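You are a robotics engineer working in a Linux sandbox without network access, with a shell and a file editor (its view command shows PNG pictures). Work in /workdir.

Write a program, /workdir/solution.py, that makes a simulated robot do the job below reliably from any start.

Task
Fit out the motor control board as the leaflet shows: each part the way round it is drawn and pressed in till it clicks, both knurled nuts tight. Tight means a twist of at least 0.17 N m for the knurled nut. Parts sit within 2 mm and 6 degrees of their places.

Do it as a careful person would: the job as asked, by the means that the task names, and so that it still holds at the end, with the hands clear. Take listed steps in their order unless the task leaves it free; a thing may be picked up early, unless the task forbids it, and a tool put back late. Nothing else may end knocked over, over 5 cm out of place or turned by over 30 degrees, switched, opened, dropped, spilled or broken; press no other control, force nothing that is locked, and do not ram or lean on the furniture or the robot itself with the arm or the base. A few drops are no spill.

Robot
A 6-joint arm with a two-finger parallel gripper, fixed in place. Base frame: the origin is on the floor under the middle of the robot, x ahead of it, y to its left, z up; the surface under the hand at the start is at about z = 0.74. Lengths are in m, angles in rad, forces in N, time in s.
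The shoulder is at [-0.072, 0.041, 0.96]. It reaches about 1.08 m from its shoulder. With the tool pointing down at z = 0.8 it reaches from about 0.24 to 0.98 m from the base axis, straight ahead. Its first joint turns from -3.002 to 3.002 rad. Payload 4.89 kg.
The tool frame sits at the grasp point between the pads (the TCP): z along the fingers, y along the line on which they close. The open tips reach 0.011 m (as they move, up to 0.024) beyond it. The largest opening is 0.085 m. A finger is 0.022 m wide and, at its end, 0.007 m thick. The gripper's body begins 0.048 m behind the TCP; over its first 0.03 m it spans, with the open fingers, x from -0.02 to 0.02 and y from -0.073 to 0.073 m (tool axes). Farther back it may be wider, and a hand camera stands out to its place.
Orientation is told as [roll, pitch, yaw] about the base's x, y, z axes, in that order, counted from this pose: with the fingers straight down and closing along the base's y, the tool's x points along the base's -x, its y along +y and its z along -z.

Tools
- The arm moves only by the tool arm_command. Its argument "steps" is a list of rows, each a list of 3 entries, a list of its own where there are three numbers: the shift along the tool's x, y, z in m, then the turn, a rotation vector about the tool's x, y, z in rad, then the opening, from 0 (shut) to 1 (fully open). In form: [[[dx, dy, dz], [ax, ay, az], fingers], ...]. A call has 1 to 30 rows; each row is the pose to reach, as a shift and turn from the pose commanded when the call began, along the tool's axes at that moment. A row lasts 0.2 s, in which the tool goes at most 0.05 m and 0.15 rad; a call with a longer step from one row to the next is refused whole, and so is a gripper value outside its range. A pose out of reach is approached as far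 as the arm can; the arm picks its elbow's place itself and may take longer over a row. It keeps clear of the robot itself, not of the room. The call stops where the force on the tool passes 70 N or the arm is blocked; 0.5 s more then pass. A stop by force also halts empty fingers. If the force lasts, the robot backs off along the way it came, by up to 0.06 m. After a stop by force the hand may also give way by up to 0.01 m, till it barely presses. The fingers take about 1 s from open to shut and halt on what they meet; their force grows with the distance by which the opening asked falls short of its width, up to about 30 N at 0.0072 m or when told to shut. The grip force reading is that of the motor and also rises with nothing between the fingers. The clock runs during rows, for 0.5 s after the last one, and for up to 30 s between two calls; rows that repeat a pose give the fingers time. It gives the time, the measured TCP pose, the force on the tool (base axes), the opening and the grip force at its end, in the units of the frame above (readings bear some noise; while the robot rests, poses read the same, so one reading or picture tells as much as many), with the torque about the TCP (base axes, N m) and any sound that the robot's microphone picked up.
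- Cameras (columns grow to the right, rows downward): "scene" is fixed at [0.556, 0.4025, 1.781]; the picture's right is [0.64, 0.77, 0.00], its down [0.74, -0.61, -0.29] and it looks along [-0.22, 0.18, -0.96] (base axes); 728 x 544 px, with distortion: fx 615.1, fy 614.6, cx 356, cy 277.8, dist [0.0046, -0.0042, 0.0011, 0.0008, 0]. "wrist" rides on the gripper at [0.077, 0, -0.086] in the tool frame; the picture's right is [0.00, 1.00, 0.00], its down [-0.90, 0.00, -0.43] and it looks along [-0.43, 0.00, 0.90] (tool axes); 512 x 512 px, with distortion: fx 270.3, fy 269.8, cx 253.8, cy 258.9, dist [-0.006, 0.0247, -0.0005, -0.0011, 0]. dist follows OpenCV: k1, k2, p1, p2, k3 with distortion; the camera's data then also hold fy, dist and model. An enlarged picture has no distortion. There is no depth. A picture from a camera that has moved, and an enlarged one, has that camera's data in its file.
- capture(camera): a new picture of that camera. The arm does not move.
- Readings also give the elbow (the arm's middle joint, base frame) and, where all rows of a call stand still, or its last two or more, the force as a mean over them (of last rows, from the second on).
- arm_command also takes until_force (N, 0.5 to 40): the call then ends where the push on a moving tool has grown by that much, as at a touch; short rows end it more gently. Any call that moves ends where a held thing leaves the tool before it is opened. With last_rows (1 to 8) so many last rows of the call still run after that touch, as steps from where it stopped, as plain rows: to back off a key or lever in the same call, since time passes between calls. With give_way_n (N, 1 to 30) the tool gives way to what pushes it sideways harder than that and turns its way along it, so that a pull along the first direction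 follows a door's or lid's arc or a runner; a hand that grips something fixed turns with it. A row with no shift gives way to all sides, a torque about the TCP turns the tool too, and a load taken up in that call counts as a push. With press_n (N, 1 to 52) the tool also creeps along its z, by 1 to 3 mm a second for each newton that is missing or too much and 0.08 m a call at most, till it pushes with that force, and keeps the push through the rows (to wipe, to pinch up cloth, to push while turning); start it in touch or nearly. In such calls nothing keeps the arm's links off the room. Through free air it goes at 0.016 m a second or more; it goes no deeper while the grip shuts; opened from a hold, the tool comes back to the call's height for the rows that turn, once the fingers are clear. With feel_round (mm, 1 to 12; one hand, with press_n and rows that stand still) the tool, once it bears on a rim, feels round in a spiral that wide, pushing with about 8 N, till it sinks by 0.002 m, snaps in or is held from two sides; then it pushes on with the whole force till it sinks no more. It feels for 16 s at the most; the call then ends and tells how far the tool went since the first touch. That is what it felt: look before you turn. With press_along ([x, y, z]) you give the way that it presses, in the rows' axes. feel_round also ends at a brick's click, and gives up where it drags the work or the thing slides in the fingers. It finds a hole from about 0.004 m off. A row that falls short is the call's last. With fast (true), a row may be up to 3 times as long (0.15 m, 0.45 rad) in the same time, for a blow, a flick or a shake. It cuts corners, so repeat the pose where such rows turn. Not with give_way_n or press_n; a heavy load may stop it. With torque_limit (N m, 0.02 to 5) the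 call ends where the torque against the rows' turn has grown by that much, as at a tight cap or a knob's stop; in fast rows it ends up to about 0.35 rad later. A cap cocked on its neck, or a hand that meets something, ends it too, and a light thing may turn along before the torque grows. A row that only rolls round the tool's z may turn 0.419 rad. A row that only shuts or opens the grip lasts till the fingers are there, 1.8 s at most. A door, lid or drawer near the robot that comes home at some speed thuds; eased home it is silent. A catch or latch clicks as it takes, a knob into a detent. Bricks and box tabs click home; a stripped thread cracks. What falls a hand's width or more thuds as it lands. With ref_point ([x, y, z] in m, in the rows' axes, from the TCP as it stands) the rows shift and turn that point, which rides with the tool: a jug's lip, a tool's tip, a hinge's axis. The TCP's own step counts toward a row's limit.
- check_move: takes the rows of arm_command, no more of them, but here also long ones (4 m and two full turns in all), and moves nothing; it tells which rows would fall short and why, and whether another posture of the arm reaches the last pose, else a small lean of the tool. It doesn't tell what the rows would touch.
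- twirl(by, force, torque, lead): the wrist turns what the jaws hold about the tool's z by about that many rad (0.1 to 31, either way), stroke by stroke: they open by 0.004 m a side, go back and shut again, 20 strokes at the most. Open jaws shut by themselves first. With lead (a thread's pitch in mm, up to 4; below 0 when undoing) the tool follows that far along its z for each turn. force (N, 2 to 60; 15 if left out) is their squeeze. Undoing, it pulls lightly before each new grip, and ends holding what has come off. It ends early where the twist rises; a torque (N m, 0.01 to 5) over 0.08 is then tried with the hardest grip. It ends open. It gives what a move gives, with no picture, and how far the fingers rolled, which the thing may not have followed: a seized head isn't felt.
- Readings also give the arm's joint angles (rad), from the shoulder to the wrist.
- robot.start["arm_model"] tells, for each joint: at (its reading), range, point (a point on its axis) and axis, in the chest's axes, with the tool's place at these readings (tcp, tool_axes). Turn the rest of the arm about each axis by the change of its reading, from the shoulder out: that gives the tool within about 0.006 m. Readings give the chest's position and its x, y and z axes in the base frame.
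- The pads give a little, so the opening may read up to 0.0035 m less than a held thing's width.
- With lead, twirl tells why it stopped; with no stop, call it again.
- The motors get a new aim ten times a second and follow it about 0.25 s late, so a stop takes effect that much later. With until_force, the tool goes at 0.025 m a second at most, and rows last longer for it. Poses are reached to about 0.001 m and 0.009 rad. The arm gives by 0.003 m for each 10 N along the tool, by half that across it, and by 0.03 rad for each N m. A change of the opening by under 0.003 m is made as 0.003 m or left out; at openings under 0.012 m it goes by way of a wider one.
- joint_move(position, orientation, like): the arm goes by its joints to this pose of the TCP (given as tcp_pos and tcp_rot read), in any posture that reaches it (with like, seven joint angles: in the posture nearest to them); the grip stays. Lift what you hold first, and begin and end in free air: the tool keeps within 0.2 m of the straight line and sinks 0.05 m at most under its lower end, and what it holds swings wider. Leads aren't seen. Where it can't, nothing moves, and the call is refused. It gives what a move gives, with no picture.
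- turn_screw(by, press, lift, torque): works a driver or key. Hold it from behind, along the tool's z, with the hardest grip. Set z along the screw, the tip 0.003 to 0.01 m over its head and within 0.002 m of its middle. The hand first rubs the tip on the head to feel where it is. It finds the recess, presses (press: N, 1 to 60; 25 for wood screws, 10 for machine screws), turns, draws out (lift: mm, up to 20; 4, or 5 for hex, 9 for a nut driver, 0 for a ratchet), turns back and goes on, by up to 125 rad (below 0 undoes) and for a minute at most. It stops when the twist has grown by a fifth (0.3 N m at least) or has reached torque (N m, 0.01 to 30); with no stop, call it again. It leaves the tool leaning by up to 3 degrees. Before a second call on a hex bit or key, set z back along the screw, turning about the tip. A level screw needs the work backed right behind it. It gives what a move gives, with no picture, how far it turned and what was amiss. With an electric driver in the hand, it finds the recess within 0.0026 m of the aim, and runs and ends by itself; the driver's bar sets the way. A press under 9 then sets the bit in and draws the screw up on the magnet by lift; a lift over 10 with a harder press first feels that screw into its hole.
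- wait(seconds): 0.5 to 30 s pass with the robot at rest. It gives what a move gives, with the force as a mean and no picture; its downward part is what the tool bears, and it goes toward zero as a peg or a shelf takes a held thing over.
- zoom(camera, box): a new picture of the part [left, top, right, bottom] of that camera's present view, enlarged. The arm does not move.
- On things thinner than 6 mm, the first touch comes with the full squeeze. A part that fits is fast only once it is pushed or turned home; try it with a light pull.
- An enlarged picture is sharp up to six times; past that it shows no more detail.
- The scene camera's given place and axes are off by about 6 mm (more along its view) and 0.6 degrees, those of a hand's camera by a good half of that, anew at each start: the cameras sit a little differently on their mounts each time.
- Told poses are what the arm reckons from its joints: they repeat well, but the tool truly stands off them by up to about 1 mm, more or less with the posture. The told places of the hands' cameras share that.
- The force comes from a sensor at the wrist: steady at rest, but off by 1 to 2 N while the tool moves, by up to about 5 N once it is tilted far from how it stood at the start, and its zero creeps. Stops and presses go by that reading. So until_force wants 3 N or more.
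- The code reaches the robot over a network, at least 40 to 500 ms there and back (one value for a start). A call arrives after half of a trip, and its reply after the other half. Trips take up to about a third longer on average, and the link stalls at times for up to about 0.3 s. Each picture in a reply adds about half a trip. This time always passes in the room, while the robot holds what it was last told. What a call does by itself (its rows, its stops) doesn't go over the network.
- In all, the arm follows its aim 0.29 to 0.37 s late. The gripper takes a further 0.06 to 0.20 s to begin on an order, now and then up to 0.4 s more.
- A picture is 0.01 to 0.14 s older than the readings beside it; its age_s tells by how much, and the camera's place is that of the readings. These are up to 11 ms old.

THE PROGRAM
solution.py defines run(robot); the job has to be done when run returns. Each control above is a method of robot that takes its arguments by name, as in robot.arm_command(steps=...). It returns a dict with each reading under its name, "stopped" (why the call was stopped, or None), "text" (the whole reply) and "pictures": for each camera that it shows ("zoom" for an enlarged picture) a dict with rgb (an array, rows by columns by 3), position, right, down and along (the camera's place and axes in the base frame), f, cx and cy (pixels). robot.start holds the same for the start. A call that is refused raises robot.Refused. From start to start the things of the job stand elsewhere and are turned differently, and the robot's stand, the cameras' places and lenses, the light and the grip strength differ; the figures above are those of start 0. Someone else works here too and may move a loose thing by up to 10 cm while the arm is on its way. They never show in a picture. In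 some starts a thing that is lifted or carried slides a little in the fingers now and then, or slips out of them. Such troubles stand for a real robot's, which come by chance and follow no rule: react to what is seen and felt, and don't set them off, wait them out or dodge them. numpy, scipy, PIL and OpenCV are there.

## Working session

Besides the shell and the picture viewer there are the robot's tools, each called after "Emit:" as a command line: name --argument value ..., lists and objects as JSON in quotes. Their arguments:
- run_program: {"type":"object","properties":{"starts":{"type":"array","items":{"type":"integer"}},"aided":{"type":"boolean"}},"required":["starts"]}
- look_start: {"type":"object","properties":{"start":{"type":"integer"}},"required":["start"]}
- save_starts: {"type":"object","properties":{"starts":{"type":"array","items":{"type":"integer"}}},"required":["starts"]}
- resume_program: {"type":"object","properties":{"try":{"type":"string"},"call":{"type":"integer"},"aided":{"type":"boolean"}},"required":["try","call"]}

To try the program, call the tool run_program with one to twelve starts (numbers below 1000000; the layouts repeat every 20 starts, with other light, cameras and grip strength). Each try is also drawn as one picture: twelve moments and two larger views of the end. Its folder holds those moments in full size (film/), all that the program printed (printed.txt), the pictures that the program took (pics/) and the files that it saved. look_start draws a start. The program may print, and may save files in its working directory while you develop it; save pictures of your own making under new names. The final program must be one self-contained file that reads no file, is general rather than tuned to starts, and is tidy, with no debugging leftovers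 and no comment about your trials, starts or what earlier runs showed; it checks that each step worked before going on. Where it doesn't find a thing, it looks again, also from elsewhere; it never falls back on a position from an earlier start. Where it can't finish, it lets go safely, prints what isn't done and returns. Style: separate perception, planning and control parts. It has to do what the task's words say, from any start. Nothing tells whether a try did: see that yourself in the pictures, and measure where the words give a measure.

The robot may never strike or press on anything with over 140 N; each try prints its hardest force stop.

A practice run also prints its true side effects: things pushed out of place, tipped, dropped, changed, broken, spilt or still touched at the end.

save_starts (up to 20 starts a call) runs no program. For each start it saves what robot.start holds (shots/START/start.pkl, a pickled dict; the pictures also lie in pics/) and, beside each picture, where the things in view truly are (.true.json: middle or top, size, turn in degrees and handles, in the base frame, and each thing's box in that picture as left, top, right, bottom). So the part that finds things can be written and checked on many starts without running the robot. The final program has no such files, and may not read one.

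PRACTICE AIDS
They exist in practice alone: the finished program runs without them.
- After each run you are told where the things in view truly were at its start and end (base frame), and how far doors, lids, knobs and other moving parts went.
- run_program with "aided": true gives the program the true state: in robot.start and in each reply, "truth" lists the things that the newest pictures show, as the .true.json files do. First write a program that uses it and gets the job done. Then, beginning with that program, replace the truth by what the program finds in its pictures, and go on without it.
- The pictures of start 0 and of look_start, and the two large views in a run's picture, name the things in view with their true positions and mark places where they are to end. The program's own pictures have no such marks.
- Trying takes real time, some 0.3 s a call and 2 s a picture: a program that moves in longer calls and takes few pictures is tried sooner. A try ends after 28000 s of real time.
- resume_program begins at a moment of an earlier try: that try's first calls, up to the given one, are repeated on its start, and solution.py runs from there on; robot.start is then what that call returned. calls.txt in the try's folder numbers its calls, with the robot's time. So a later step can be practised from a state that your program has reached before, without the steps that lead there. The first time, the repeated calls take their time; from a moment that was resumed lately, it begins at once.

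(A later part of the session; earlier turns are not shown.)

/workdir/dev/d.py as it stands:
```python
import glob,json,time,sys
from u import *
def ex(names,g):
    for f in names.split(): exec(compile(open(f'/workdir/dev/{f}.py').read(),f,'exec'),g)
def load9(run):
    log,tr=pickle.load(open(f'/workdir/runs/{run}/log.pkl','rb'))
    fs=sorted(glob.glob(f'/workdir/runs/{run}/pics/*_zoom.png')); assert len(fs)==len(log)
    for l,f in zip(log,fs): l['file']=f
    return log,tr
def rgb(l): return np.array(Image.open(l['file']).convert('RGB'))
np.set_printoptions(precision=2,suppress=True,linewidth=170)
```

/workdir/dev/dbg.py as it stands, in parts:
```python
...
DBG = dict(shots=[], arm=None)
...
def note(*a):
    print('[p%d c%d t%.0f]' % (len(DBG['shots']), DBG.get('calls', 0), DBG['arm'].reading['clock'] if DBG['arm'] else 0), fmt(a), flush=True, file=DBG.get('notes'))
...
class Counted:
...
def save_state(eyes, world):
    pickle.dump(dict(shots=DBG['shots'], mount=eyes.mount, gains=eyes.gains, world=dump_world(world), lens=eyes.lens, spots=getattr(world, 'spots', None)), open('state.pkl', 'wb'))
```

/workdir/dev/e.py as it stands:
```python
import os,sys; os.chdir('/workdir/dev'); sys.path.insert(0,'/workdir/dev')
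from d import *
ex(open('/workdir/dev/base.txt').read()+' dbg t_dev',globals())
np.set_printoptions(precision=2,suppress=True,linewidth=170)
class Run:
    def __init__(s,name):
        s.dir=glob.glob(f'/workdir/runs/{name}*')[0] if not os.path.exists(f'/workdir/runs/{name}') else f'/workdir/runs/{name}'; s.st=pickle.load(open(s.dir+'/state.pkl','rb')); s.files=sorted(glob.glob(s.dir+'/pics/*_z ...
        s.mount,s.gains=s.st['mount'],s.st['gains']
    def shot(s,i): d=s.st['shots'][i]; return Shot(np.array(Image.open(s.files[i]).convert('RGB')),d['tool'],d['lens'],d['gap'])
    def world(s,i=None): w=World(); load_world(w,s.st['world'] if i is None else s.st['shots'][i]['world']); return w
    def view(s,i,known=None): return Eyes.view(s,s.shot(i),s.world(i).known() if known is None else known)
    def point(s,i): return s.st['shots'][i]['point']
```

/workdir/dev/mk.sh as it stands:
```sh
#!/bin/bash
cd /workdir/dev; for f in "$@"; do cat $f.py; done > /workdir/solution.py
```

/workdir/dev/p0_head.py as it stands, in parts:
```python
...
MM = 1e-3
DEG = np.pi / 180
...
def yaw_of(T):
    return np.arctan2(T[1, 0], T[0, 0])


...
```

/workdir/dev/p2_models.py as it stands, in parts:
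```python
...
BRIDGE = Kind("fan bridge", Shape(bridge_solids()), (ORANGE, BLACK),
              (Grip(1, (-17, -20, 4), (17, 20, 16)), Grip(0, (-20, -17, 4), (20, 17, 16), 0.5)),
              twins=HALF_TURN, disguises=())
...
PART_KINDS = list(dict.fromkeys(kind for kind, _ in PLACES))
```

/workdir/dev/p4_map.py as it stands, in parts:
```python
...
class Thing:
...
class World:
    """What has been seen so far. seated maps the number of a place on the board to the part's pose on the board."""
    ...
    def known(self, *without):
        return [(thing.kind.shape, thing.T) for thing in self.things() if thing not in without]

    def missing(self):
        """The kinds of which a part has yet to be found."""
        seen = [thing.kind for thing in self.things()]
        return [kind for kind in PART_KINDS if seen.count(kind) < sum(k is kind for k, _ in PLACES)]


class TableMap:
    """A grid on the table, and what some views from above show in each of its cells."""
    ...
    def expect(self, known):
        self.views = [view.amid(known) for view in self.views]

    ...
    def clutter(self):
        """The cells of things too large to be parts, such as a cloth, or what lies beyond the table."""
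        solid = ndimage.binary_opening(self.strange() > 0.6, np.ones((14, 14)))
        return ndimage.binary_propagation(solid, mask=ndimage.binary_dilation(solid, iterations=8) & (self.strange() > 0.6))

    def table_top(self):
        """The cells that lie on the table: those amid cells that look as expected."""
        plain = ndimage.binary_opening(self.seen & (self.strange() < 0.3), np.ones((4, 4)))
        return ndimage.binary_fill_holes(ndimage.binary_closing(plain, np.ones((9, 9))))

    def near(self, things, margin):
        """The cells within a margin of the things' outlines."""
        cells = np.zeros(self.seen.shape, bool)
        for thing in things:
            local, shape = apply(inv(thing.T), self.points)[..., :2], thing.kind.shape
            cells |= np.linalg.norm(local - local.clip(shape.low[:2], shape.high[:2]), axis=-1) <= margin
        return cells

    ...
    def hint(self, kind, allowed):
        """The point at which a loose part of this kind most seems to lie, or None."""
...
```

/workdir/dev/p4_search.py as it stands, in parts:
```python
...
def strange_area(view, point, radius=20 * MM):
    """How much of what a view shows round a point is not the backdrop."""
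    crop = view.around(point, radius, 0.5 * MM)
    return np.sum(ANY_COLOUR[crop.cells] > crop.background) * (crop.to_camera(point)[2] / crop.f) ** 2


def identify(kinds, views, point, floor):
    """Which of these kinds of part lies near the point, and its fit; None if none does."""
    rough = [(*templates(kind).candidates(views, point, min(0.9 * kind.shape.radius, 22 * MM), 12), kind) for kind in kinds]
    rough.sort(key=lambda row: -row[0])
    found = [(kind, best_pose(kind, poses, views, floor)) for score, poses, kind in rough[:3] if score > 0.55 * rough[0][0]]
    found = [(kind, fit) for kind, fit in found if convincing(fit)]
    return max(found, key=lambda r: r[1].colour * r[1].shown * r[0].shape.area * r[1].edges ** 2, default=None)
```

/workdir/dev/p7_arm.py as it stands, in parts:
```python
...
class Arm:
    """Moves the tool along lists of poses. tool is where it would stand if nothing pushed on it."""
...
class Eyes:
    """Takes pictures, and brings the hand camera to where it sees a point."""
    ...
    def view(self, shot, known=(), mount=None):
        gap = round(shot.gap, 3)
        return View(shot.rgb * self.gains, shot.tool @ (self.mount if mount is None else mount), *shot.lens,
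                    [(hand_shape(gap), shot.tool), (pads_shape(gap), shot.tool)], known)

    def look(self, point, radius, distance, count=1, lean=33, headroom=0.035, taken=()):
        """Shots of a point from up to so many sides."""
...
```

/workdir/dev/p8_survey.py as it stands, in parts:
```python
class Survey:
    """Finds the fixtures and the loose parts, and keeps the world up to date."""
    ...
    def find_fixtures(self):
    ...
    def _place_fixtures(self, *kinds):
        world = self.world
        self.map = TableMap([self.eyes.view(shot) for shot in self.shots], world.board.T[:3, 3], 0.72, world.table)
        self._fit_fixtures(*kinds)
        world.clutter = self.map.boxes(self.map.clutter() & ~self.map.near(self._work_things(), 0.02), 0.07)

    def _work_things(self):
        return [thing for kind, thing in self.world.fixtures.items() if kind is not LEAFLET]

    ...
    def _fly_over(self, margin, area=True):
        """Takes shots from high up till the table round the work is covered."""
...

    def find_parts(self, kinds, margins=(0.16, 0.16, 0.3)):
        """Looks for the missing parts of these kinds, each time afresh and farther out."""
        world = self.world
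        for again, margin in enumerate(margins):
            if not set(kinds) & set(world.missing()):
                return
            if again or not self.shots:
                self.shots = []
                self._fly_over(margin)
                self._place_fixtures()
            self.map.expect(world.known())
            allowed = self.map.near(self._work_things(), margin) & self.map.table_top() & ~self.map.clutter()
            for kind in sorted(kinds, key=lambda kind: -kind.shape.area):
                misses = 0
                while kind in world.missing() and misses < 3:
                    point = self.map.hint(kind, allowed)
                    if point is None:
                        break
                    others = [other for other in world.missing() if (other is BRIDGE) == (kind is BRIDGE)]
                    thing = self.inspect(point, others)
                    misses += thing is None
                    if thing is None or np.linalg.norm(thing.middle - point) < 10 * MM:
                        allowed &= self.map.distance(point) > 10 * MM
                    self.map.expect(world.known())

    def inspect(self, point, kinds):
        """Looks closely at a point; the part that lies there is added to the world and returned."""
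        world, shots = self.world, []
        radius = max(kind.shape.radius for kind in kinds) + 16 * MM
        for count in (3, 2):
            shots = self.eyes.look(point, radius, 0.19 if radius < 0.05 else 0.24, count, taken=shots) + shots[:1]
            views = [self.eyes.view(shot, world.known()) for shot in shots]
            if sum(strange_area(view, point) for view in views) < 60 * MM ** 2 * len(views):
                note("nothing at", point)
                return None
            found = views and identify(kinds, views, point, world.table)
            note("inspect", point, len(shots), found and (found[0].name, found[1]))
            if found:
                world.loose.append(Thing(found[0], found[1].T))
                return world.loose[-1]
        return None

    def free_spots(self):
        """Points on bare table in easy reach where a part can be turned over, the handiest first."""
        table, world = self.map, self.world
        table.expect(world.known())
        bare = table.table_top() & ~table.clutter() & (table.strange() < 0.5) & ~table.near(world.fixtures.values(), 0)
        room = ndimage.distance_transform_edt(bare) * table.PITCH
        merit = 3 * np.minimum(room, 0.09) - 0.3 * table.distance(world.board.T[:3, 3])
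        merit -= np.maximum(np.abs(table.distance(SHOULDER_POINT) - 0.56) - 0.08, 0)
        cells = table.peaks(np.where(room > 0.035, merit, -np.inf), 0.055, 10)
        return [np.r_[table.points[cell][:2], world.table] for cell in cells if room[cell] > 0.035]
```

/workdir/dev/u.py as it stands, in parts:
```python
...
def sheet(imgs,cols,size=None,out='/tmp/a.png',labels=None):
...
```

Emit:
run_program --starts '[5,7,9,16]'

```text
start 5: the program ran to its end; ended at 441 s after 84 calls; force stops 0; side effects: none; picture: runs/013_start5/film.png
truly, at the start (base frame, m): control board chassis middle [0.674, 0.299, 0.771], turned -45.0 degrees; fan bridge middle [0.901, 0.18, 0.763], turned -45.0 degrees; motor driver middle [0.357, 0.543, 0.75], turned -148.0 degrees; terminal block middle [0.474, 0.57, 0.754], turned -131.0 degrees; motor driver middle [0.405, 0.456, 0.756], turned -34.0 degrees; terminal block middle [0.51, 0.521, 0.754], turned -49.0 degrees; motor driver middle [0.604, 0.439, 0.756], turned 127.0 degrees; terminal block middle [0.511, 0.413, 0.754], turned 159.0 degrees; motor driver middle [0.475, 0.335, 0.751], turned 72.0 degrees; terminal block middle [0.598, 0.226, 0.746], turned 29.0 degrees; flat fuse middle [0.973, 0.197, 0.742], turned -80.0 degrees; flat fuse middle [0.735, 0.199, 0.75], turned -119.0 degrees; flat fuse middle [1.014, 0.212, 0.742], turned -38.0 degrees; relay middle [0.795, 0.185, 0.765], turned 45.0 degrees; processor card middle [0.56, 0.522, 0.756], turned 124.0 degrees; radio card middle [0.594, 0.488, 0.768], turned -45.0 degrees
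truly, at the end (base frame, m): control board chassis middle [0.674, 0.299, 0.771], turned -45.0 degrees; fan bridge middle [0.664, 0.318, 0.794], turned 135.0 degrees; motor driver middle [0.357, 0.543, 0.75], turned -148.0 degrees; terminal block middle [0.474, 0.57, 0.754], turned -131.0 degrees; motor driver middle [0.405, 0.456, 0.756], turned -34.0 degrees; terminal block middle [0.51, 0.521, 0.754], turned -49.0 degrees; motor driver middle [0.604, 0.439, 0.756], turned 127.0 degrees; terminal block middle [0.511, 0.413, 0.754], turned 159.0 degrees; motor driver middle [0.475, 0.335, 0.751], turned 72.0 degrees; terminal block middle [0.598, 0.226, 0.746], turned 29.0 degrees; flat fuse middle [0.973, 0.197, 0.742], turned -80.0 degrees; flat fuse middle [0.735, 0.199, 0.75], turned -119.0 degrees; flat fuse middle [1.014, 0.212, 0.742], turned -38.0 degrees; relay middle [0.795, 0.185, 0.765], turned 45.0 degrees; processor card middle [0.56, 0.522, 0.756], turned 124.0 degrees; radio card middle [0.594, 0.488, 0.768], turned -45.0 degrees

start 7: the program ran to its end; ended at 432 s after 72 calls; force stops 0; side effects: none; picture: runs/013_start7/film.png
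truly, at the start (base frame, m): control board chassis middle [0.798, -0.018, 0.771], turned -89.0 degrees; fan bridge middle [0.813, -0.464, 0.752], turned 31.0 degrees; motor driver middle [0.626, 0.303, 0.751], turned -132.0 degrees; terminal block middle [0.802, 0.314, 0.762], turned -90.0 degrees; motor driver middle [0.71, 0.359, 0.751], turned 56.0 degrees; terminal block middle [0.751, 0.238, 0.754], turned 89.0 degrees; motor driver middle [0.769, 0.333, 0.756], turned 124.0 degrees; terminal block middle [0.782, 0.258, 0.754], turned 80.0 degrees; motor driver middle [0.619, 0.096, 0.751], turned -146.0 degrees; terminal block middle [0.621, 0.162, 0.746], turned 42.0 degrees; flat fuse middle [0.933, -0.377, 0.742], turned 91.0 degrees; flat fuse middle [0.702, -0.191, 0.75], turned -32.0 degrees; flat fuse middle [0.688, -0.321, 0.75], turned 31.0 degrees; relay middle [0.639, -0.196, 0.753], turned 48.0 degrees; processor card middle [0.85, 0.312, 0.756], turned 96.0 degrees; radio card middle [0.865, 0.175, 0.768], turned -90.0 degrees
truly, at the end (base frame, m): control board chassis middle [0.798, -0.018, 0.771], turned -89.0 degrees; fan bridge middle [0.805, 0.002, 0.794], turned -89.0 degrees; motor driver middle [0.626, 0.303, 0.751], turned -132.0 degrees; terminal block middle [0.802, 0.314, 0.762], turned -90.0 degrees; motor driver middle [0.71, 0.359, 0.751], turned 56.0 degrees; terminal block middle [0.751, 0.238, 0.754], turned 89.0 degrees; motor driver middle [0.769, 0.333, 0.756], turned 124.0 degrees; terminal block middle [0.782, 0.258, 0.754], turned 80.0 degrees; motor driver middle [0.619, 0.096, 0.751], turned -146.0 degrees; terminal block middle [0.621, 0.162, 0.746], turned 42.0 degrees; flat fuse middle [0.933, -0.377,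 0.742], turned 91.0 degrees; flat fuse middle [0.702, -0.191, 0.75], turned -32.0 degrees; flat fuse middle [0.688, -0.321, 0.75], turned 31.0 degrees; relay middle [0.639, -0.196, 0.753], turned 48.0 degrees; processor card middle [0.85, 0.312, 0.756], turned 96.0 degrees; radio card middle [0.865, 0.175, 0.768], turned -90.0 degrees

start 9: the program ran to its end; ended at 284 s after 148 calls; force stops 0; side effects: none; picture: runs/013_start9/film.png
truly, at the start (base frame, m): control board chassis middle [0.639, 0.334, 0.771], turned -45.0 degrees; fan bridge middle [0.954, 0.206, 0.755], turned -131.0 degrees; motor driver middle [0.323, 0.444, 0.751], turned 44.0 degrees; terminal block middle [0.407, 0.434, 0.754], turned 77.0 degrees; motor driver middle [0.336, 0.428, 0.751], turned -140.0 degrees; terminal block middle [0.401, 0.526, 0.754], turned -38.0 degrees; motor driver middle [0.491, 0.436, 0.756], turned -111.0 degrees; terminal block middle [0.495, 0.498, 0.762], turned 45.0 degrees; motor driver middle [0.575, 0.462, 0.756], turned 82.0 degrees; terminal block middle [0.519, 0.288, 0.746], turned 89.0 degrees; flat fuse middle [0.968, 0.347, 0.742], turned -54.0 degrees; flat fuse middle [0.576, 0.247, 0.742], turned -29.0 degrees; flat fuse middle [0.735, 0.144, 0.75], turned -15.0 degrees; relay middle [0.76, 0.22, 0.765], turned 45.0 degrees; processor card middle [0.488, 0.595, 0.761], turned -45.0 degrees; radio card middle [0.559, 0.523, 0.768], turned -45.0 degrees
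truly, at the end (base frame, m): control board chassis middle [0.639, 0.334, 0.771], turned -45.0 degrees; fan bridge middle [0.954, 0.206, 0.755], turned -131.0 degrees; terminal block middle [0.401, 0.526, 0.754], turned -38.0 degrees; motor driver middle [0.527, 0.227, 0.751], turned 30.0 degrees; terminal block middle [0.55, 0.182, 0.746], turned 141.0 degrees; flat fuse middle [0.968, 0.347, 0.742], turned -54.0 degrees; flat fuse middle [0.576, 0.247, 0.742], turned -29.0 degrees; flat fuse middle [0.681, 0.267, 0.76], turned 135.0 degrees; relay middle [0.661, 0.255, 0.771], turned -45.0 degrees; knurled nut middle [0.829, 0.15, 0.755], turned 90.0 degrees; knurled nut middle [0.773, 0.073, 0.755], turned 115.0 degrees; fuse board middle [0.819, 0.168, 0.748], turned -45.0 degrees; control board leaflet middle [0.78, 0.533, 0.873], turned -46.0 degrees; module board middle [0.472, 0.515, 0.748], turned -45.0 degrees

start 16: the program crashed; ended at 100 s after 54 calls; force stops 0; side effects: none; picture: runs/013_start16/film.png
truly, at the start (base frame, m): control board chassis middle [0.315, 0.738, 0.771], turned 0.0 degrees; fan bridge middle [0.56, 0.814, 0.763], turned 0.0 degrees; motor driver middle [-0.073, 0.704, 0.748], turned -151.0 degrees; terminal block middle [0.171, 0.78, 0.754], turned 177.0 degrees; motor driver middle [0.035, 0.608, 0.748], turned 162.0 degrees; terminal block middle [0.054, 0.774, 0.754], turned -121.0 degrees; motor driver middle [0.104, 0.577, 0.751], turned -81.0 degrees; terminal block middle [0.121, 0.696, 0.754], turned 176.0 degrees; motor driver middle [0.099, 0.62, 0.75], turned 10.0 degrees; terminal block middle [0.357, 0.626, 0.746], turned -95.0 degrees; flat fuse middle [0.558, 0.605, 0.742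], turned 33.0 degrees; flat fuse middle [0.426, 0.699, 0.75], turned -92.0 degrees; flat fuse middle [0.614, 0.864, 0.746], turned -171.0 degrees; relay middle [0.46, 0.627, 0.758], turned -97.0 degrees; processor card middle [0.025, 0.816, 0.761], turned 0.0 degrees; radio card middle [0.125, 0.815, 0.768], turned 0.0 degrees
truly, at the end (base frame, m): control board chassis middle [0.315, 0.738, 0.771], turned 0.0 degrees; fan bridge middle [0.56, 0.814, 0.763], turned 0.0 degrees; motor driver middle [-0.073, 0.704, 0.748], turned -151.0 degrees; terminal block middle [0.171, 0.78, 0.754], turned 177.0 degrees; motor driver middle [0.247, 0.744, 0.767], turned 0.0 degrees; terminal block middle [0.054, 0.774, 0.754], turned -121.0 degrees; motor driver middle [0.294, 0.589, 0.748], turned -137.0 degrees; terminal block middle [0.121, 0.696, 0.754], turned 176.0 degrees; motor driver middle [0.099, 0.62, 0.75], turned 10.0 degrees; terminal block middle [0.357, 0.626, 0.746], turned -95.0 degrees; flat fuse middle [0.558, 0.605, 0.742], turned 33.0 degrees; flat fuse middle [0.426, 0.699, 0.75], turned -92.0 degrees; flat fuse middle [0.614, 0.864, 0.746], turned -171.0 degrees; relay middle [0.46, 0.627, 0.758], turned -97.0 degrees; processor card middle [0.025, 0.816, 0.761], turned 0.0 degrees; radio card middle [0.125, 0.815, 0.768], turned 0.0 degrees
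Traceback (most recent call last):
  File "solution.py", line 2000, in run
    if not move.fits: thing=hand.set_down(move.goal); continue
                            ~~~~~~~~~~~~~^^^^^^^^^^^
  File "solution.py", line 1889, in set_down
    self.carry(shifted(goal, HOVER * EZ))
    ~~~~~~~~~~^^^^^^^^^^^^^^^^^^^^^^^^^^^
  File "solution.py", line 1873, in carry
    self.arm.travel(Space(self.world), T @ inv(self.held))
    ~~~~~~~~~~~~~~~^^^^^^^^^^^^^^^^^^^^^^^^^^^^^^^^^^^^^^^
  File "solution.py", line 1603, in travel
    raise Trouble(stopped or "the arm fell short")
<run_path>.Trouble: stopped in row 14: the held thing left the tool; the commanded pose is now the measured one
```

```bash
cd /workdir/runs; sed -E 's/joint angles.*chest axes: \[\[[^:]*\]\]//; s/tcp_rot[^/]*\///' 013_start5/notes.txt | cut -c1-520; echo; grep -E "twirl|touch|unl|TROU" 013_start7/notes.txt | sed -E 's/clock.*chest axes: \[\[[^:]*\]\]//' | cut -c1-400
```

```text
[p0 c0 t0] ==== fan bridge plan 0.1s lean -0 0 True 40.00 50.00 0.38
[p1 c2 t5] sight fit(s6.86 c2.70 e0.95 sh1.13 [900.4 178.1 755. ] tilt 0) [-0.1  0.   0.1] 0.22
[p2 c4 t9] sight fit(s6.95 c2.77 e0.96 sh1.11 [900.4 178.4 754.9] tilt 0) [ 0.   0.3 -0.4] 0.09
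[p2 c6 t13] gripped 39.70 40.00 [ 0.1 -0.4  0.6]
[p3 c10 t22] watch fit(s6.19 c2.35 e0.90 sh1.11 [663.1 315.3 813.9] tilt 1) [-0.1 -0.1 -0.3] [-0.8  5.2 -1. ]
[p3 c10 t22] board fit(s5.56 c2.54 e0.88 sh0.79 [673.1 297.9 739.5] tilt 0) [-0.1  0.1 -0.2]
[p4 c12 t24] watch fit(s6.36 c2.34 e0.94 sh1.11 [663.2 316.4 807.8] tilt 0) [0. 0. 0.] [-6.6 -0.4  0. ]
[p4 c12 t24] board fit(s5.63 c2.51 e0.90 sh0.80 [673.1 298.  739.4] tilt 0) [ 0.1  0.2 -0.1]
[p4 c14 t28] touch True 0.35 [ 0.4 -0.6  0.5]
[p4 c15 t29] unl 0.35 [ 0.2 -0.6  0.5]
[p5 c16 t29] watch fit(s5.57 c2.08 e0.94 sh0.87 [663.8 316.5 786. ] tilt 1) [-0.4  0.   0.3] [ 9.2 -8.9 -1.6]
[p6 c19 t32] ==== knurled nut plan 0.2s lean -1 0 True 24.00 34.00 0.76
[p7 c21 t36] sight fit(s6.21 c2.28 e0.83 sh1.26 [871.6  68.3 747.6] tilt 1) [-0.3  0.3  0.2] 2.04
[p8 c23 t40] sight fit(s6.03 c2.22 e0.79 sh1.29 [872.4  68.8 747.6] tilt 2) [ 0.9  0.5 -0.3] 2.93
[p8 c25 t44] gripped 24.90 24.00 [ 0.3 -0.7  0.4]
[p9 c29 t50] watch fit(s6.64 c2.33 e0.91 sh1.28 [614.1 368.1 815.1] tilt 3) [ 1.2  0.1 -1.2] [-2.1 54.2  3.2]
[p9 c29 t50] board fit(s4.92 c2.65 e0.91 sh0.49 [673.  297.6 739.5] tilt 0) [-0.4 -0.8  0.3]
[p10 c31 t52] watch fit(s6.56 c2.30 e0.91 sh1.28 [613.9 365.5 808.4] tilt 0) [ 0.2 -0.1 -0.2] [ 4.9  2.4 -2.3]
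[p10 c31 t52] board fit(s4.99 c2.72 e0.91 sh0.49 [673.2 297.6 739.4] tilt 0) [ 0.3 -0.1  0. ]
[p10 c33 t55] touch True 6.33 [-0.3 -0.1  1.3]
[p10 c34 t56] unl 6.33 [-0.2 -0.2  0.7]
[p11 c35 t56] watch fit(s6.20 c2.07 e0.89 sh1.27 [613.9 365.8 796.3] tilt 1) [ 0.1  0.1 -0. ] [ -7.4  19.  -11.8]
[p11 c36 t121] twirl 2.39 [-0.1 -0.2 -0.8] clock: 121.4 / tcp_pos: [0.6136, 0.3666, 0.8195] /  contact_force: [0.5, -0.6, 0.1] / mean force: [0.45, -0.59, -0.64] / wrist_torque: [0.08, 0.08, 0.0] / finger_gap: 0.0371 / grasp_force: 0.0 /  / fingers rolled: 17.628 / strokes: 7
[p12 c38 t185] twirl -1.94 [-0.5 -0.5  0.2] clock: 185.0 / tcp_pos: [0.6135, 0.367, 0.8152] /  contact_force: [0.2, -0.8, 0.5] / mean force: [0.0, -0.88, 0.33] / wrist_torque: [0.11, 0.04, 0.0] / finger_gap: 0.0371 / grasp_force: 0.1 /  / fingers rolled: 15.708 / strokes: 6
[p13 c40 t221] twirl -2.32 [-0.1 -0.8  0.7] clock: 221.4 / tcp_pos: [0.6132, 0.3668, 0.8149] /  contact_force: [0.5, -1.4, 1.1] / mean force: [0.48, -1.17, 0.77] / wrist_torque: [0.2, 0.08, 0.0] / finger_gap: 0.036 / grasp_force: 0.0 /  / fingers rolled: 4.416 / strokes: 4 / stopped: the twist at the wrist rose to the torque asked for
[p15 c44 t224] ==== knurled nut plan 0.3s lean -3 -15 False 24.00 34.00 7.35
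[p16 c46 t228] sight fit(s6.33 c2.32 e0.85 sh1.25 [967.   66.3 740.8] tilt 13) [-0.3 -0.5  0.9] 1.53
[p17 c48 t232] sight fit(s6.06 c2.41 e0.78 sh1.22 [967.   66.3 741.4] tilt 13) [ 0.1 -0.1  0.3] 1.74
[p17 c50 t236] gripped 24.90 24.00 [ 0.8 -0.9  1.1]
[p18 c54 t242] watch fit(s4.87 c1.38 e0.81 sh1.19 [600.6 144.2 764.8] tilt 2) [ 0.  -0.2  0.1] [26.6 32.7 -9.4]
[p18 c56 t245] down True [-0.2  1.1  0.7] [-0.1  0.6  0.4]
[p18 c57 t246] unloaded [-0.2  1.1  0.7] [-0.2  0.5  0.1]
[p18 c59 t250] ==== knurled nut plan 0.2s lean -0 0 True 24.00 34.00 0.76
[p19 c61 t252] sight fit(s5.93 c2.02 e0.84 sh1.26 [600.7 146.5 739.7] tilt 3) [-0.7  0.5  0.1] 2.87
[p20 c63 t256] sight fit(s5.63 c1.86 e0.81 sh1.29 [600.8 146.3 739.9] tilt 2) [ 0.2 -0.2  0.4] 3.23
[p20 c65 t261] gripped 24.90 24.00 [ 0.2 -0.5  0.9]
[p21 c69 t266] watch fit(s5.18 c1.64 e0.77 sh1.29 [712.3 266.6 815.2] tilt 1) [ 0.5  0.  -0.5] [-7.6  1.5  3.4]
[p21 c69 t266] board fit(s4.24 c2.69 e0.87 sh0.29 [673.2 298.1 739.8] tilt 0) [0.1 0.6 0.4]
[p22 c71 t268] watch fit(s5.34 c1.73 e0.78 sh1.29 [713.6 266.8 808.2] tilt 1) [-0.1  0.2  0.1] [-16.6  -5.4   2.8]
[p22 c71 t268] board fit(s4.17 c2.68 e0.86 sh0.27 [673.2 298.3 739.9] tilt 0) [-0.   0.2  0.1]
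[p22 c73 t271] touch True 6.07 [ 0.7 -0.2  0.7]
[p22 c74 t272] unl 6.07 [ 0.6 -0.3  0.5]
[p23 c75 t272] watch fit(s4.86 c1.40 e0.76 sh1.28 [712.7 266.4 796.2] tilt 1) [ 0.1 -0.1  0. ] [-5.8 14.2 -8.4]
[p23 c76 t338] twirl 3.74 [ 0.  -0.2  0.3] clock: 337.9 / tcp_pos: [0.7139, 0.268, 0.8222] /  contact_force: [0.1, -0.9, 1.1] / mean force: [0.16, -0.9, 0.85] / wrist_torque: [0.12, 0.01, -0.01] / finger_gap: 0.0377 / grasp_force: 0.0 /  / fingers rolled: 17.279 / strokes: 7
[p24 c78 t402] twirl 2.44 [-0.1  0.3  0.9] clock: 401.9 / tcp_pos: [0.7138, 0.2675, 0.8209] /  contact_force: [0.0, -0.4, 1.6] / mean force: [0.07, -0.38, 1.45] / wrist_torque: [0.05, 0.0, -0.02] / finger_gap: 0.0371 / grasp_force: 0.0 /  / fingers rolled: 15.882 / strokes: 6
[p25 c80 t438] twirl 2.28 [-0.2  0.8  0.8] clock: 438.0 / tcp_pos: [0.7139, 0.2674, 0.8207] /  contact_force: [0.2, -0.1, 1.4] / mean force: [-0.01, 0.11, 1.27] / wrist_torque: [0.0, 0.02, -0.02] / finger_gap: 0.0371 / grasp_force: 0.0 /  / fingers rolled: 4.416 / strokes: 4 / stopped: the twist at the wrist rose to the torque asked for

[p4 c15 t30] touch True 1.74 [-0.1 -0.3  1.5]
[p4 c16 t31] unl 1.74 [-0.2  0.   1.1]
[p10 c36 t70] touch True 6.29 [-0.4 -0.2  0.4]
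[p10 c37 t71] unl 6.29 [-0.1 -0.3  0.1]
[p11 c39 t138] twirl 1.70 [-0.1 -0.4  0.1]  / fingers rolled: 21.118 / strokes: 7
[p12 c41 t202] twirl -0.60 [0.5 0.  0. ]  / fingers rolled: 15.708 / strokes: 6
[p13 c43 t239] twirl -0.97 [0.4 0.5 0.7]  / fingers rolled: 3.63 / strokes: 4 / stopped: the twist at the wrist rose to the torque asked for
[p19 c61 t266] touch True 5.74 [0.8 0.3 0.7]
[p19 c62 t267] unl 5.74 [0.7 0.3 0.4]
[p20 c64 t329] twirl 3.00 [ 0.5 -0.5 -0.2]  / fingers rolled: 16.581 / strokes: 6
[p21 c66 t392] twirl 1.80 [ 0.4 -0.7  0.3]  / fingers rolled: 15.708 / strokes: 6
[p22 c68 t429] twirl 1.28 [ 0.3 -0.3  0.2]  / fingers rolled: 5.323 / strokes: 4 / stopped: the twist at the wrist rose to the torque asked for
```

```bash
cd /workdir/runs; grep -v -E "^\S+ \S+ \S+ (board|gripped)" 013_start9/notes.txt | cut -c1-140; echo;  cut -c1-140 013_start16/notes.txt
```

```text
[p0 c0 t0] ==== motor driver plan 0.4s lean -33 65 False 20.30 30.30 9.79
[p1 c2 t7] sight fit(s6.71 c2.54 e0.96 sh1.13 [570.4 462.  756.8] tilt 98) [ 0.1  0.1 -0.3] 0.12
[p2 c4 t11] sight fit(s6.25 c2.28 e0.94 sh1.09 [570.4 462.1 756.5] tilt 98) [ 0.   0.  -0.4] 0.07
[p3 c10 t25] watch fit(s6.13 c2.25 e0.92 sh1.08 [528.  221.2 772.2] tilt 1) [ 0.1 -0.  -0.1] [-0.2  6.2 -5.3]
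[p3 c12 t29] down True [-0.7  1.4  1.1] [-0.1 -0.2  0.8]
[p3 c13 t30] unloaded [-0.7  1.4  1.1] [-0.3 -0.3  0.5]
[p3 c15 t33] ==== motor driver plan 0.2s lean 0 0 True 12.00 22.00 0.43
[p3 c15 t33] TROUBLE no clear way
[p3 c15 t33] inspect [527.2 222.2 750.5] 0 []
[p3 c15 t33] inspect [527.2 222.2 750.5] 0 []
[p3 c15 t33] ==== motor driver plan 0.4s lean -25 57 False 20.30 30.30 14.49
[p3 c15 t33] TROUBLE no clear way
[p3 c15 t33] inspect [336.7 427.2 751.9] 0 []
[p3 c15 t33] inspect [336.7 427.2 751.9] 0 []
[p3 c15 t33] ==== terminal block plan 0.1s lean -0 -0 True 13.00 23.00 0.64
[p3 c15 t33] TROUBLE no clear way
[p3 c15 t33] inspect [495.3 497.4 762.4] 0 []
[p3 c15 t33] inspect [495.3 497.4 762.4] 0 []
[p3 c15 t33] ==== terminal block plan 0.2s lean -25 65 False 21.00 31.00 8.23
[p4 c17 t49] sight fit(s7.30 c2.72 e0.97 sh1.25 [513.3 287.9 746.3] tilt 90) [-0.9 -0.1 -0.2] 0.26
[p5 c19 t53] sight fit(s6.52 c2.33 e0.97 sh1.13 [513.4 287.8 746.1] tilt 90) [ 0.3 -0.  -0.1] 0.22
[p6 c26 t70] watch fit(s6.41 c2.24 e0.97 sh1.13 [527.  223.8 773.8] tilt 0) [0.5 0.  0.2] [ 2.4 -1.9 -5.5]
[p6 c28 t73] down True [-0.1 -0.7 10.2] [ -1.2   1.3 -12.8]
[p6 c32 t78] unloaded [-0.6  0.1  5.2] [-1.   2.  -1.5]
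[p6 c34 t83] ==== terminal block plan 0.1s lean 0 0 True 13.00 23.00 0.49
[p7 c36 t88] sight fit(s-1.40 c-2.01 e0.12 sh0.92 [526.  222.2 745.3] tilt 4) [-1.4  0.1 -2.6] 4.04
[p7 c36 t88] TROUBLE the part does not lie as it did
[p10 c42 t100] inspect [527.2 222.2 752.6] 3 None
[p12 c46 t107] inspect [527.2 222.2 752.6] 3 None
[p12 c46 t107] ==== yellow fuse plan 0.4s lean -3 -3 False 18.90 22.40 11.20
[p13 c48 t110] sight fit(s8.88 c2.77 e1.00 sh1.77 [736.5 146.1 749.9] tilt 87) [-0.1 -0.1 -0.3] 0.72
[p14 c50 t115] sight fit(s8.18 c2.61 e0.95 sh1.68 [736.6 146.3 749.9] tilt 86) [0.1 0.3 0.1] 1.03
[p15 c57 t130] watch fit(s7.66 c2.40 e0.94 sh1.62 [527.9 219.2 768.6] tilt 91) [-0.1  0.  -0.4] [ 1.8 58.  -1.7]
[p15 c59 t133] down True [ 0.4  0.6 12.3] [  3.8   0.4 -17.1]
[p15 c63 t139] unloaded [1.3 0.7 4.3] [-0.2 -0.   0.5]
[p15 c65 t144] ==== yellow fuse plan 0.1s lean -47 40 True 18.90 28.90 4.76
[p16 c68 t152] sight fit(s0.30 c-1.12 e0.37 sh1.05 [530.4 220.1 740.4] tilt 77) [ 1.8  0.8 -2.2] 11.22
[p16 c68 t152] TROUBLE the part does not lie as it did
[p19 c74 t163] inspect [527.2 222.2 742. ] 3 yellow fuse fit(s8.66 c2.67 e0.97 sh1.78 [530.6 219.9 763.6] tilt 86)
[p19 c74 t163] ==== yellow fuse plan 0.3s lean -51 35 True 18.90 28.90 2.79
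[p20 c77 t172] sight fit(s7.08 c2.66 e1.00 sh1.16 [530.8 219.4 764.1] tilt 86) [ 0.2 -0.5  0.8] 0.41
[p21 c79 t177] sight fit(s4.06 c2.09 e0.63 sh0.73 [530.7 220.1 764.8] tilt 88) [-0.1  0.8  0.6] 2.41
[p22 c85 t189] watch fit(s3.96 c0.32 e0.94 sh0.67 [688.4 274.6 785.7] tilt 2) [-0.8  0.   1.5] [  9.6 -32.4 -15.4]
[p23 c87 t192] watch fit(s0.14 c-0.64 e0.20 sh1.03 [692.2 278.5 780.9] tilt 26) [ 9.8 -0.6 -2.8] [ -6.3 455.5 -19.5]
[p24 c89 t194] watch fit(s3.52 c0.66 e0.71 sh1.01 [689.2 272.8 774.9] tilt 2) [-0.4  0.4 -1.7] [-20.8 -29.7  -8.5]
[p25 c91 t196] watch fit(s3.85 c0.81 e0.77 sh0.95 [688.2 272.9 775.1] tilt 3) [ 0.5 -0.4 -1.8] [  7.  -51.6  11.2]
[p25 c93 t199]   press 6.06 [ 0.1 -0.4  0.3] 
[p25 c94 t201]   press 6.10 [-0.5 -0.4  2.4] 
[p25 c95 t202]   press 6.00 [-0.9 -0.4  4.6] 
[p25 c96 t204]   press 6.02 [-1.9 -0.5  8.7] 
[p25 c97 t205]   press 5.84 [-1.9  0.1 10.3] 
[p25 c98 t206]   press 5.40 [-0.6  0.7 11.6] 
[p25 c99 t208]   press 5.03 [-0.6  1.3 12.9] 
[p25 c100 t209]   press 4.76 [-1.3  0.  15.4] 
[p25 c101 t211]   press 3.46 [-1.2  0.3 15.9] 
[p25 c102 t212]   press 3.04 [ 0.3  2.5 16.7] 
[p25 c103 t214]   press 2.01 [ 0.8  0.7 17.2] 
[p25 c104 t215]   press 1.51 [ 0.4  0.4 18.3] 
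[p25 c105 t217]   press 0.61 [ 0.   0.4 20. ] 
[p25 c106 t218]   press 0.34 [-0.1  0.4 20.9] 
[p25 c107 t220]   press -0.16 [-0.6  0.3 23.1] 
[p25 c108 t221]   press -1.56 [-0.4 -0.5 23.4] 
[p25 c109 t222]   press -2.73 [-0.7 -0.4 22.3] 
[p25 c110 t224]   press -2.81 [-1.5 -0.3 25.6] 
[p25 c111 t225]   press -2.81 [-2.2 -0.3 27.9] 
[p25 c112 t227]   press -2.91 [-2.8 -0.2 30.2] 
[p25 c113 t228]   press -2.88 [-1.   0.7 33.5] 
[p25 c116 t233] click False
[p26 c119 t236] blue fuse no plan
[p26 c119 t236] red fuse no plan
[p26 c119 t236] ==== relay plan 0.1s lean -0 0 True 26.00 36.00 0.44
[p27 c121 t242] sight fit(s6.28 c1.83 e0.99 sh1.27 [760.5 219.4 756.4] tilt 1) [-0.2 -0.2 -0.6] 0.87
[p28 c123 t246] sight fit(s7.26 c2.39 e0.99 sh1.37 [760.6 219.7 756.3] tilt 1) [0.  0.3 0.4] 0.36
[p29 c129 t258] watch fit(s6.39 c1.75 e0.99 sh1.38 [660.3 253.5 788.2] tilt 1) [0.2 0.1 0.5] [-6.8 12.4  5. ]
[p30 c131 t260] watch fit(s6.08 c1.51 e1.00 sh1.38 [660.9 254.3 772.7] tilt 0) [-0.1  0.   0.1] [-1.1  3.1 -1. ]
[p30 c133 t264]   press 6.58 [-0.   0.1  0.5] 
[p30 c134 t265]   press 6.58 [1.9 0.4 1.9] 
[p30 c135 t266]   press 6.48 [ 0.  -0.1  4.8] 
[p30 c136 t268]   press 5.98 [-0.6 -0.1  6.7] 
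[p30 c137 t269]   press 5.48 [-1.1 -0.3  8.7] 
[p30 c138 t271]   press 4.68 [-1.6 -0.5 10.6] 
[p30 c139 t272]   press 4.48 [ 0.4 -0.1 11.1] 
[p30 c140 t274]   press 3.78 [-2.2 -0.7 14.8] 
[p30 c141 t275]   press 1.98 [ 0.4 -0.1 13.5] 
[p30 c142 t276]   press 0.18 [ 0.2 -0.1 12.5] snap
[p30 c145 t281] click True

[p0 c0 t0] ==== motor driver plan 0.4s lean 53 -45 False 12.00 22.00 9.40
[p1 c2 t5] sight fit(s6.02 c2.40 e0.92 sh0.97 [ 33.7 603.5 749.7] tilt 98) [ 0.3 -0.1  1.3] 0.25
[p2 c4 t9] sight fit(s5.58 c2.01 e0.89 sh1.00 [ 33.7 603.6 750.3] tilt 98) [-0.1  0.2 -0. ] 0.29
[p2 c6 t14] gripped 12.10 12.00 [-2.3  0.2  2.6]
[p3 c10 t23] watch fit(s5.71 c2.46 e0.90 sh0.86 [315.9 579.1 770.2] tilt 1) [ 0.6 -0.2  0.3] [14.2 -5.4 -5.7]
[p3 c12 t27] down True [-0.3  0.5  0.1] [0.5 0.2 0.6]
[p3 c13 t28] unloaded [-0.3  0.5  0.1] [ 0.2 -0.1  0.3]
[p3 c15 t32] ==== motor driver plan 0.2s lean -0 -0 True 12.00 22.00 0.43
[p4 c17 t36] sight fit(s5.63 c2.17 e0.92 sh0.90 [315.4 578.9 746.4] tilt 0) [0.5 0.2 0.8] 0.47
[p5 c19 t41] sight fit(s5.56 c2.11 e0.91 sh0.91 [315.4 578.9 746.9] tilt 0) [-0.1 -0.   0.3] 0.44
[p5 c21 t46] gripped 12.10 12.00 [-0.1  0.2  0.4]
[p6 c25 t51] watch fit(s5.48 c2.04 e0.95 sh0.82 [247.8 745.  788. ] tilt 1) [-0.3  0.1  0.7] [-6.2  9.5 13. ]
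[p6 c25 t51] board fit(s5.12 c2.74 e0.89 sh0.57 [315.  738.4 740.4] tilt 0) [-0.  -0.4  0.3]
[p7 c27 t54] watch fit(s5.31 c2.48 e0.94 sh0.63 [247.6 744.1 773.2] tilt 1) [-0.1 -0.  -0.1] [ -2.5 -11.4  -1.5]
[p7 c27 t54] board fit(s4.83 c2.65 e0.89 sh0.47 [315.1 738.3 740.6] tilt 0) [ 0.1 -0.1  0.2]
[p7 c29 t57]   press 5.95 [ 0.6 -0.1  0.2] 
[p7 c30 t59]   press 6.05 [ 0.2 -0.3  2.5] 
[p7 c31 t60]   press 5.45 [ 0.2 -0.6  3.9] 
[p7 c32 t62]   press 5.05 [-0.  -1.1  6.1] 
[p7 c33 t63]   press 4.85 [-0.2 -1.6  7.8] 
[p7 c34 t65]   press 4.65 [-0.4 -2.   9.8] 
[p7 c35 t66]   press 4.54 [ 0.7 -1.  11.6] 
[p7 c36 t68]   press 3.15 [-1.  -1.1 12.1] 
[p7 c37 t69]   press 3.04 [-0.5  0.1 13.2] 
[p7 c38 t71]   press 2.64 [-0.3 -0.8 15. ] 
[p7 c39 t72]   press -0.56 [-0.3  0.7 10.7] snap
[p7 c42 t77] click True
[p8 c45 t80] ==== motor driver plan 0.4s lean -25 57 False 20.30 30.30 14.52
[p9 c47 t84] sight fit(s5.83 c2.05 e0.89 sh1.10 [103.3 577.4 756.7] tilt 180) [-0.1  0.2  0.1] 0.19
[p10 c49 t88] sight fit(s6.07 c2.10 e0.94 sh1.09 [103.2 577.3 756.7] tilt 180) [-0.1 -0.1 -0.1] 0.06
[p10 c51 t93] gripped 20.50 20.30 [ 0.7 -0.7  1.4]
[p10 c54 t100] TROUBLE stopped in row 14: the held thing left the tool; the commanded pose is now the measured one
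```

```bash
cd /workdir/dev; sed -i 's/p8_survey$/p8_survey p9_hand/' base.txt; cat > /tmp/s.py <<'E'
exec(open('/workdir/dev/e.py').read())
r=Run('013_start9'); r5=Run('013_start5')
sheet([gam(cv2.resize(r.shot(i).rgb,(320,320)),.8) for i in (0,1,2,5,6,13,14,19,20,21,22,23,24,25)]+[gam(cv2.resize(r5.shot(i).rgb,(320,320)),.8) for i in (3,5,9,10,12,25)],5)
E
OMP_NUM_THREADS=1 python3 /tmp/s.py
```

```text
(no output)
```

View /tmp/a.png

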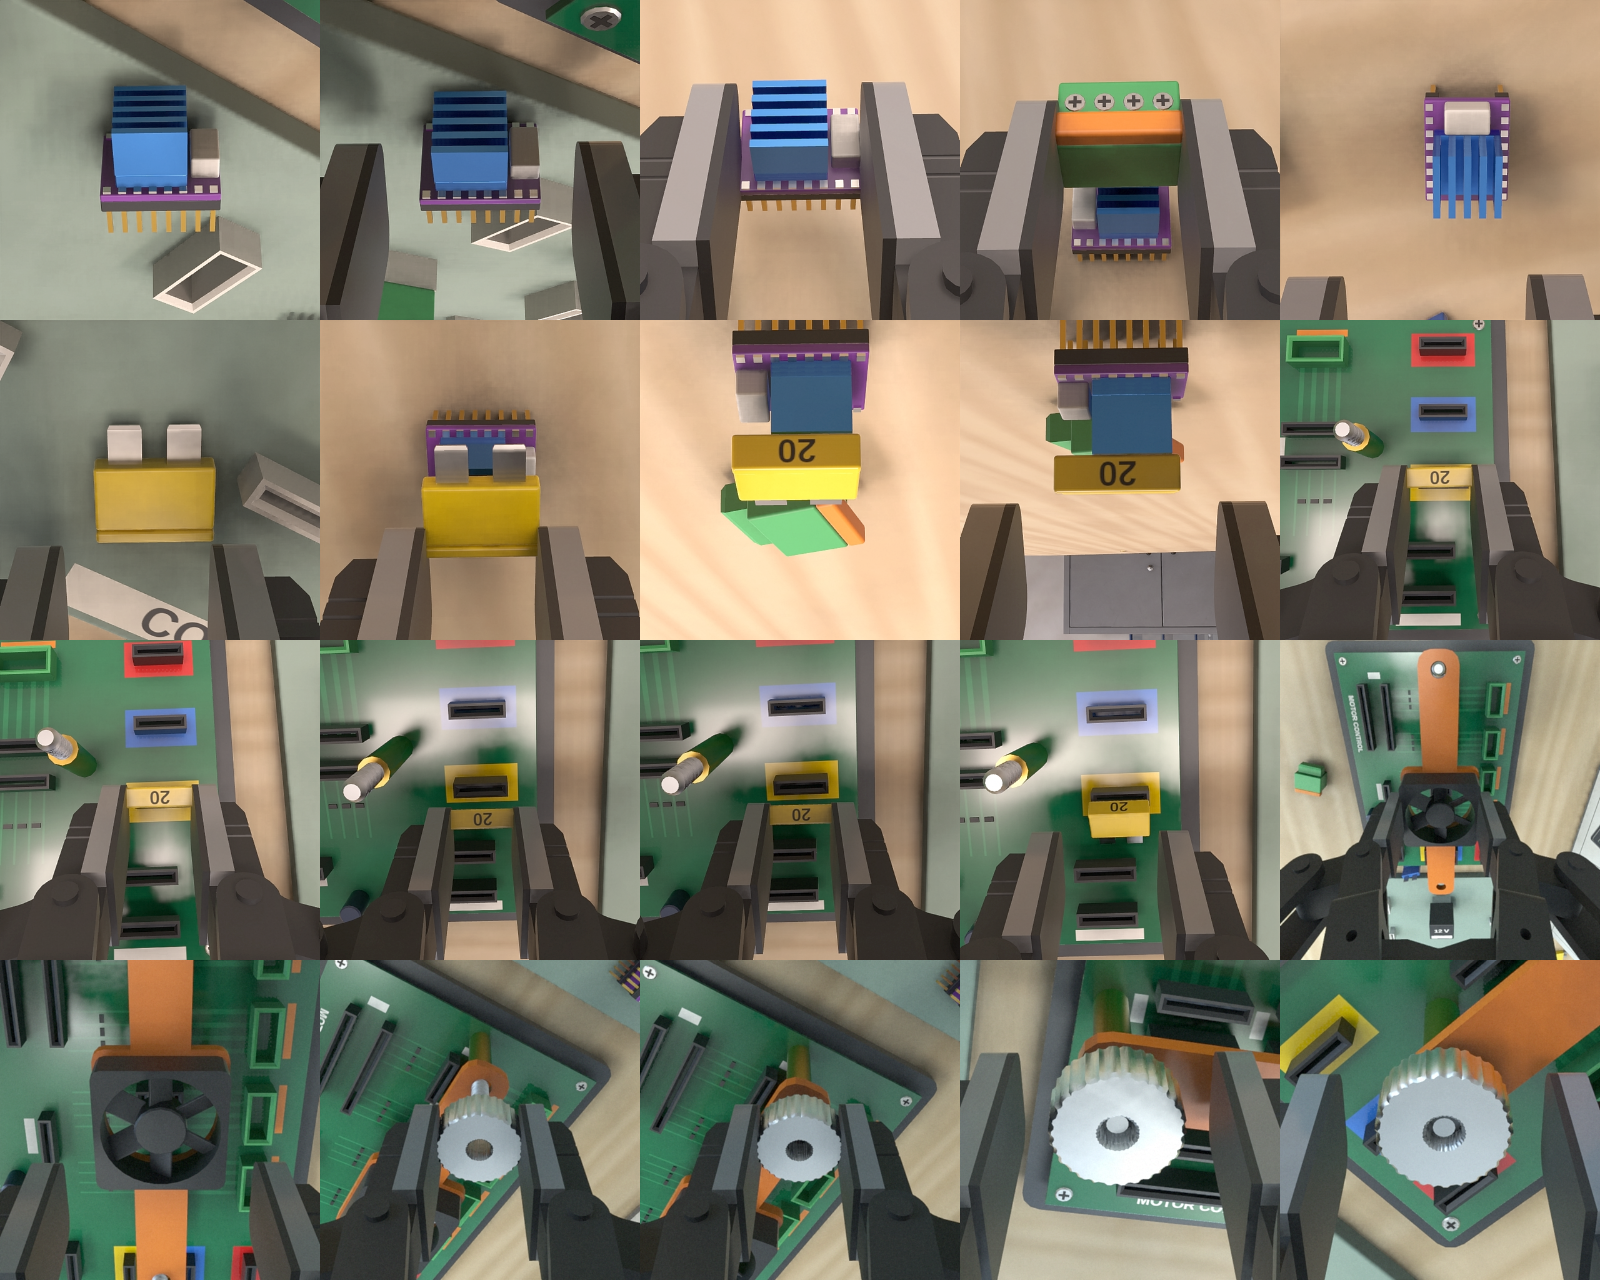

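```bash
cd /workdir/dev; python3 - <<'E'
s=open('p8_survey.py').read()
a=s.index('    def find_parts('); b=s.index('    def free_spots')
s=s[:a]+'''    def find_parts(self, kinds, margins=(0.16, 0.16, 0.3)):
        """Looks for the missing parts of these kinds, each time afresh and farther out."""
        for margin in margins:
            if not set(kinds) & set(self.world.missing()):
                return
            if not self.shots:
                self._fly_over(margin)
                self._place_fixtures()
            self.shots = []
            self._follow_hints(self.map, kinds, self.map.near(self._work_things(), margin) & ~self.map.clutter())

    def find_near(self, point, kind):
        """Looks for a part that was last at this point, from near by at first."""
        world = self.world
        for reach, distance, lean in ((0.06, 0.24, 5), (0.14, 0.32, 5), (0.14, 0.32, 22)):
            if kind not in world.missing():
                return
            reach += kind.shape.radius
            shots = self.eyes.look(np.r_[point[:2], world.table + 0.01], reach, distance, 1 if reach < 0.1 else 2, lean)
            if shots:
                table = TableMap([self.eyes.view(shot) for shot in shots], point, reach + 0.1, world.table)
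                self._follow_hints(table, [kind], table.distance(point) < reach)
        self.find_parts([kind], (0.16, 0.3))

    def _follow_hints(self, table, kinds, allowed):
        """Inspects the places where a map shows the colours of missing parts."""
        world = self.world
        table.expect(world.known())
        allowed = allowed & table.table_top()
        for kind in sorted(kinds, key=lambda kind: -kind.shape.area):
            misses = 0
            while kind in world.missing() and misses < 3:
                point = table.hint(kind, allowed)
                if point is None:
                    break
                thing = self.inspect(point, [other for other in world.missing() if (other is BRIDGE) == (kind is BRIDGE)])
                if thing is None:
                    misses += 1
                    allowed &= table.distance(point) > 0.8 * kind.shape.radius
                elif np.linalg.norm(thing.middle - point) < 10 * MM:
                    allowed &= table.distance(point) > 10 * MM
                table.expect(world.known())

    def inspect(self, point, kinds):
        """Looks closely at a point; the part that lies there is added to the world and returned."""
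        world, shots = self.world, []
        radius = max(kind.shape.radius for kind in kinds) + 16 * MM
        for count in (3, 2):
            shots = self.eyes.look(point, radius, 0.19 if radius < 0.05 else 0.24, count, taken=shots) + shots[:1]
            views = [self.eyes.view(shot, world.known()) for shot in shots]
            if sum(strange_area(view, point) for view in views) <= 60 * MM ** 2 * len(views):
                note("nothing at", point)
                return None
            found = identify(kinds, views, point, world.table)
            note("inspect", point, len(shots), found and (found[0].name, found[1]))
            if found:
                world.loose.append(Thing(found[0], found[1].T))
                return world.loose[-1]
        return None

'''+s[b:]
open('p8_survey.py','w').write(s)
E
cat > x6.py <<'E'
def run(robot):
    robot=Counted(robot); arm=Arm(robot); DBG['arm']=arm; w=World(); eyes=Eyes(robot,arm,w); sv=Survey(arm,eyes,w); t0=time.time()
    try:
        sv.find_fixtures(); note('fixtures',len(sv.shots),*[(k.name,t.T[:3,3],yaw_of(t.T)/DEG) for k,t in w.fixtures.items()])
        sv.find_parts(PART_KINDS,(.16,.16)); w.spots=sv.free_spots()
        print(len(DBG['shots']),'missing',[k.name for k in w.missing()],int(time.time()-t0),int(time.process_time()))
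    finally: save_state(eyes,w)
E
./mk.sh $(cat base.txt) dbg x6
```

```text
(no output)
```

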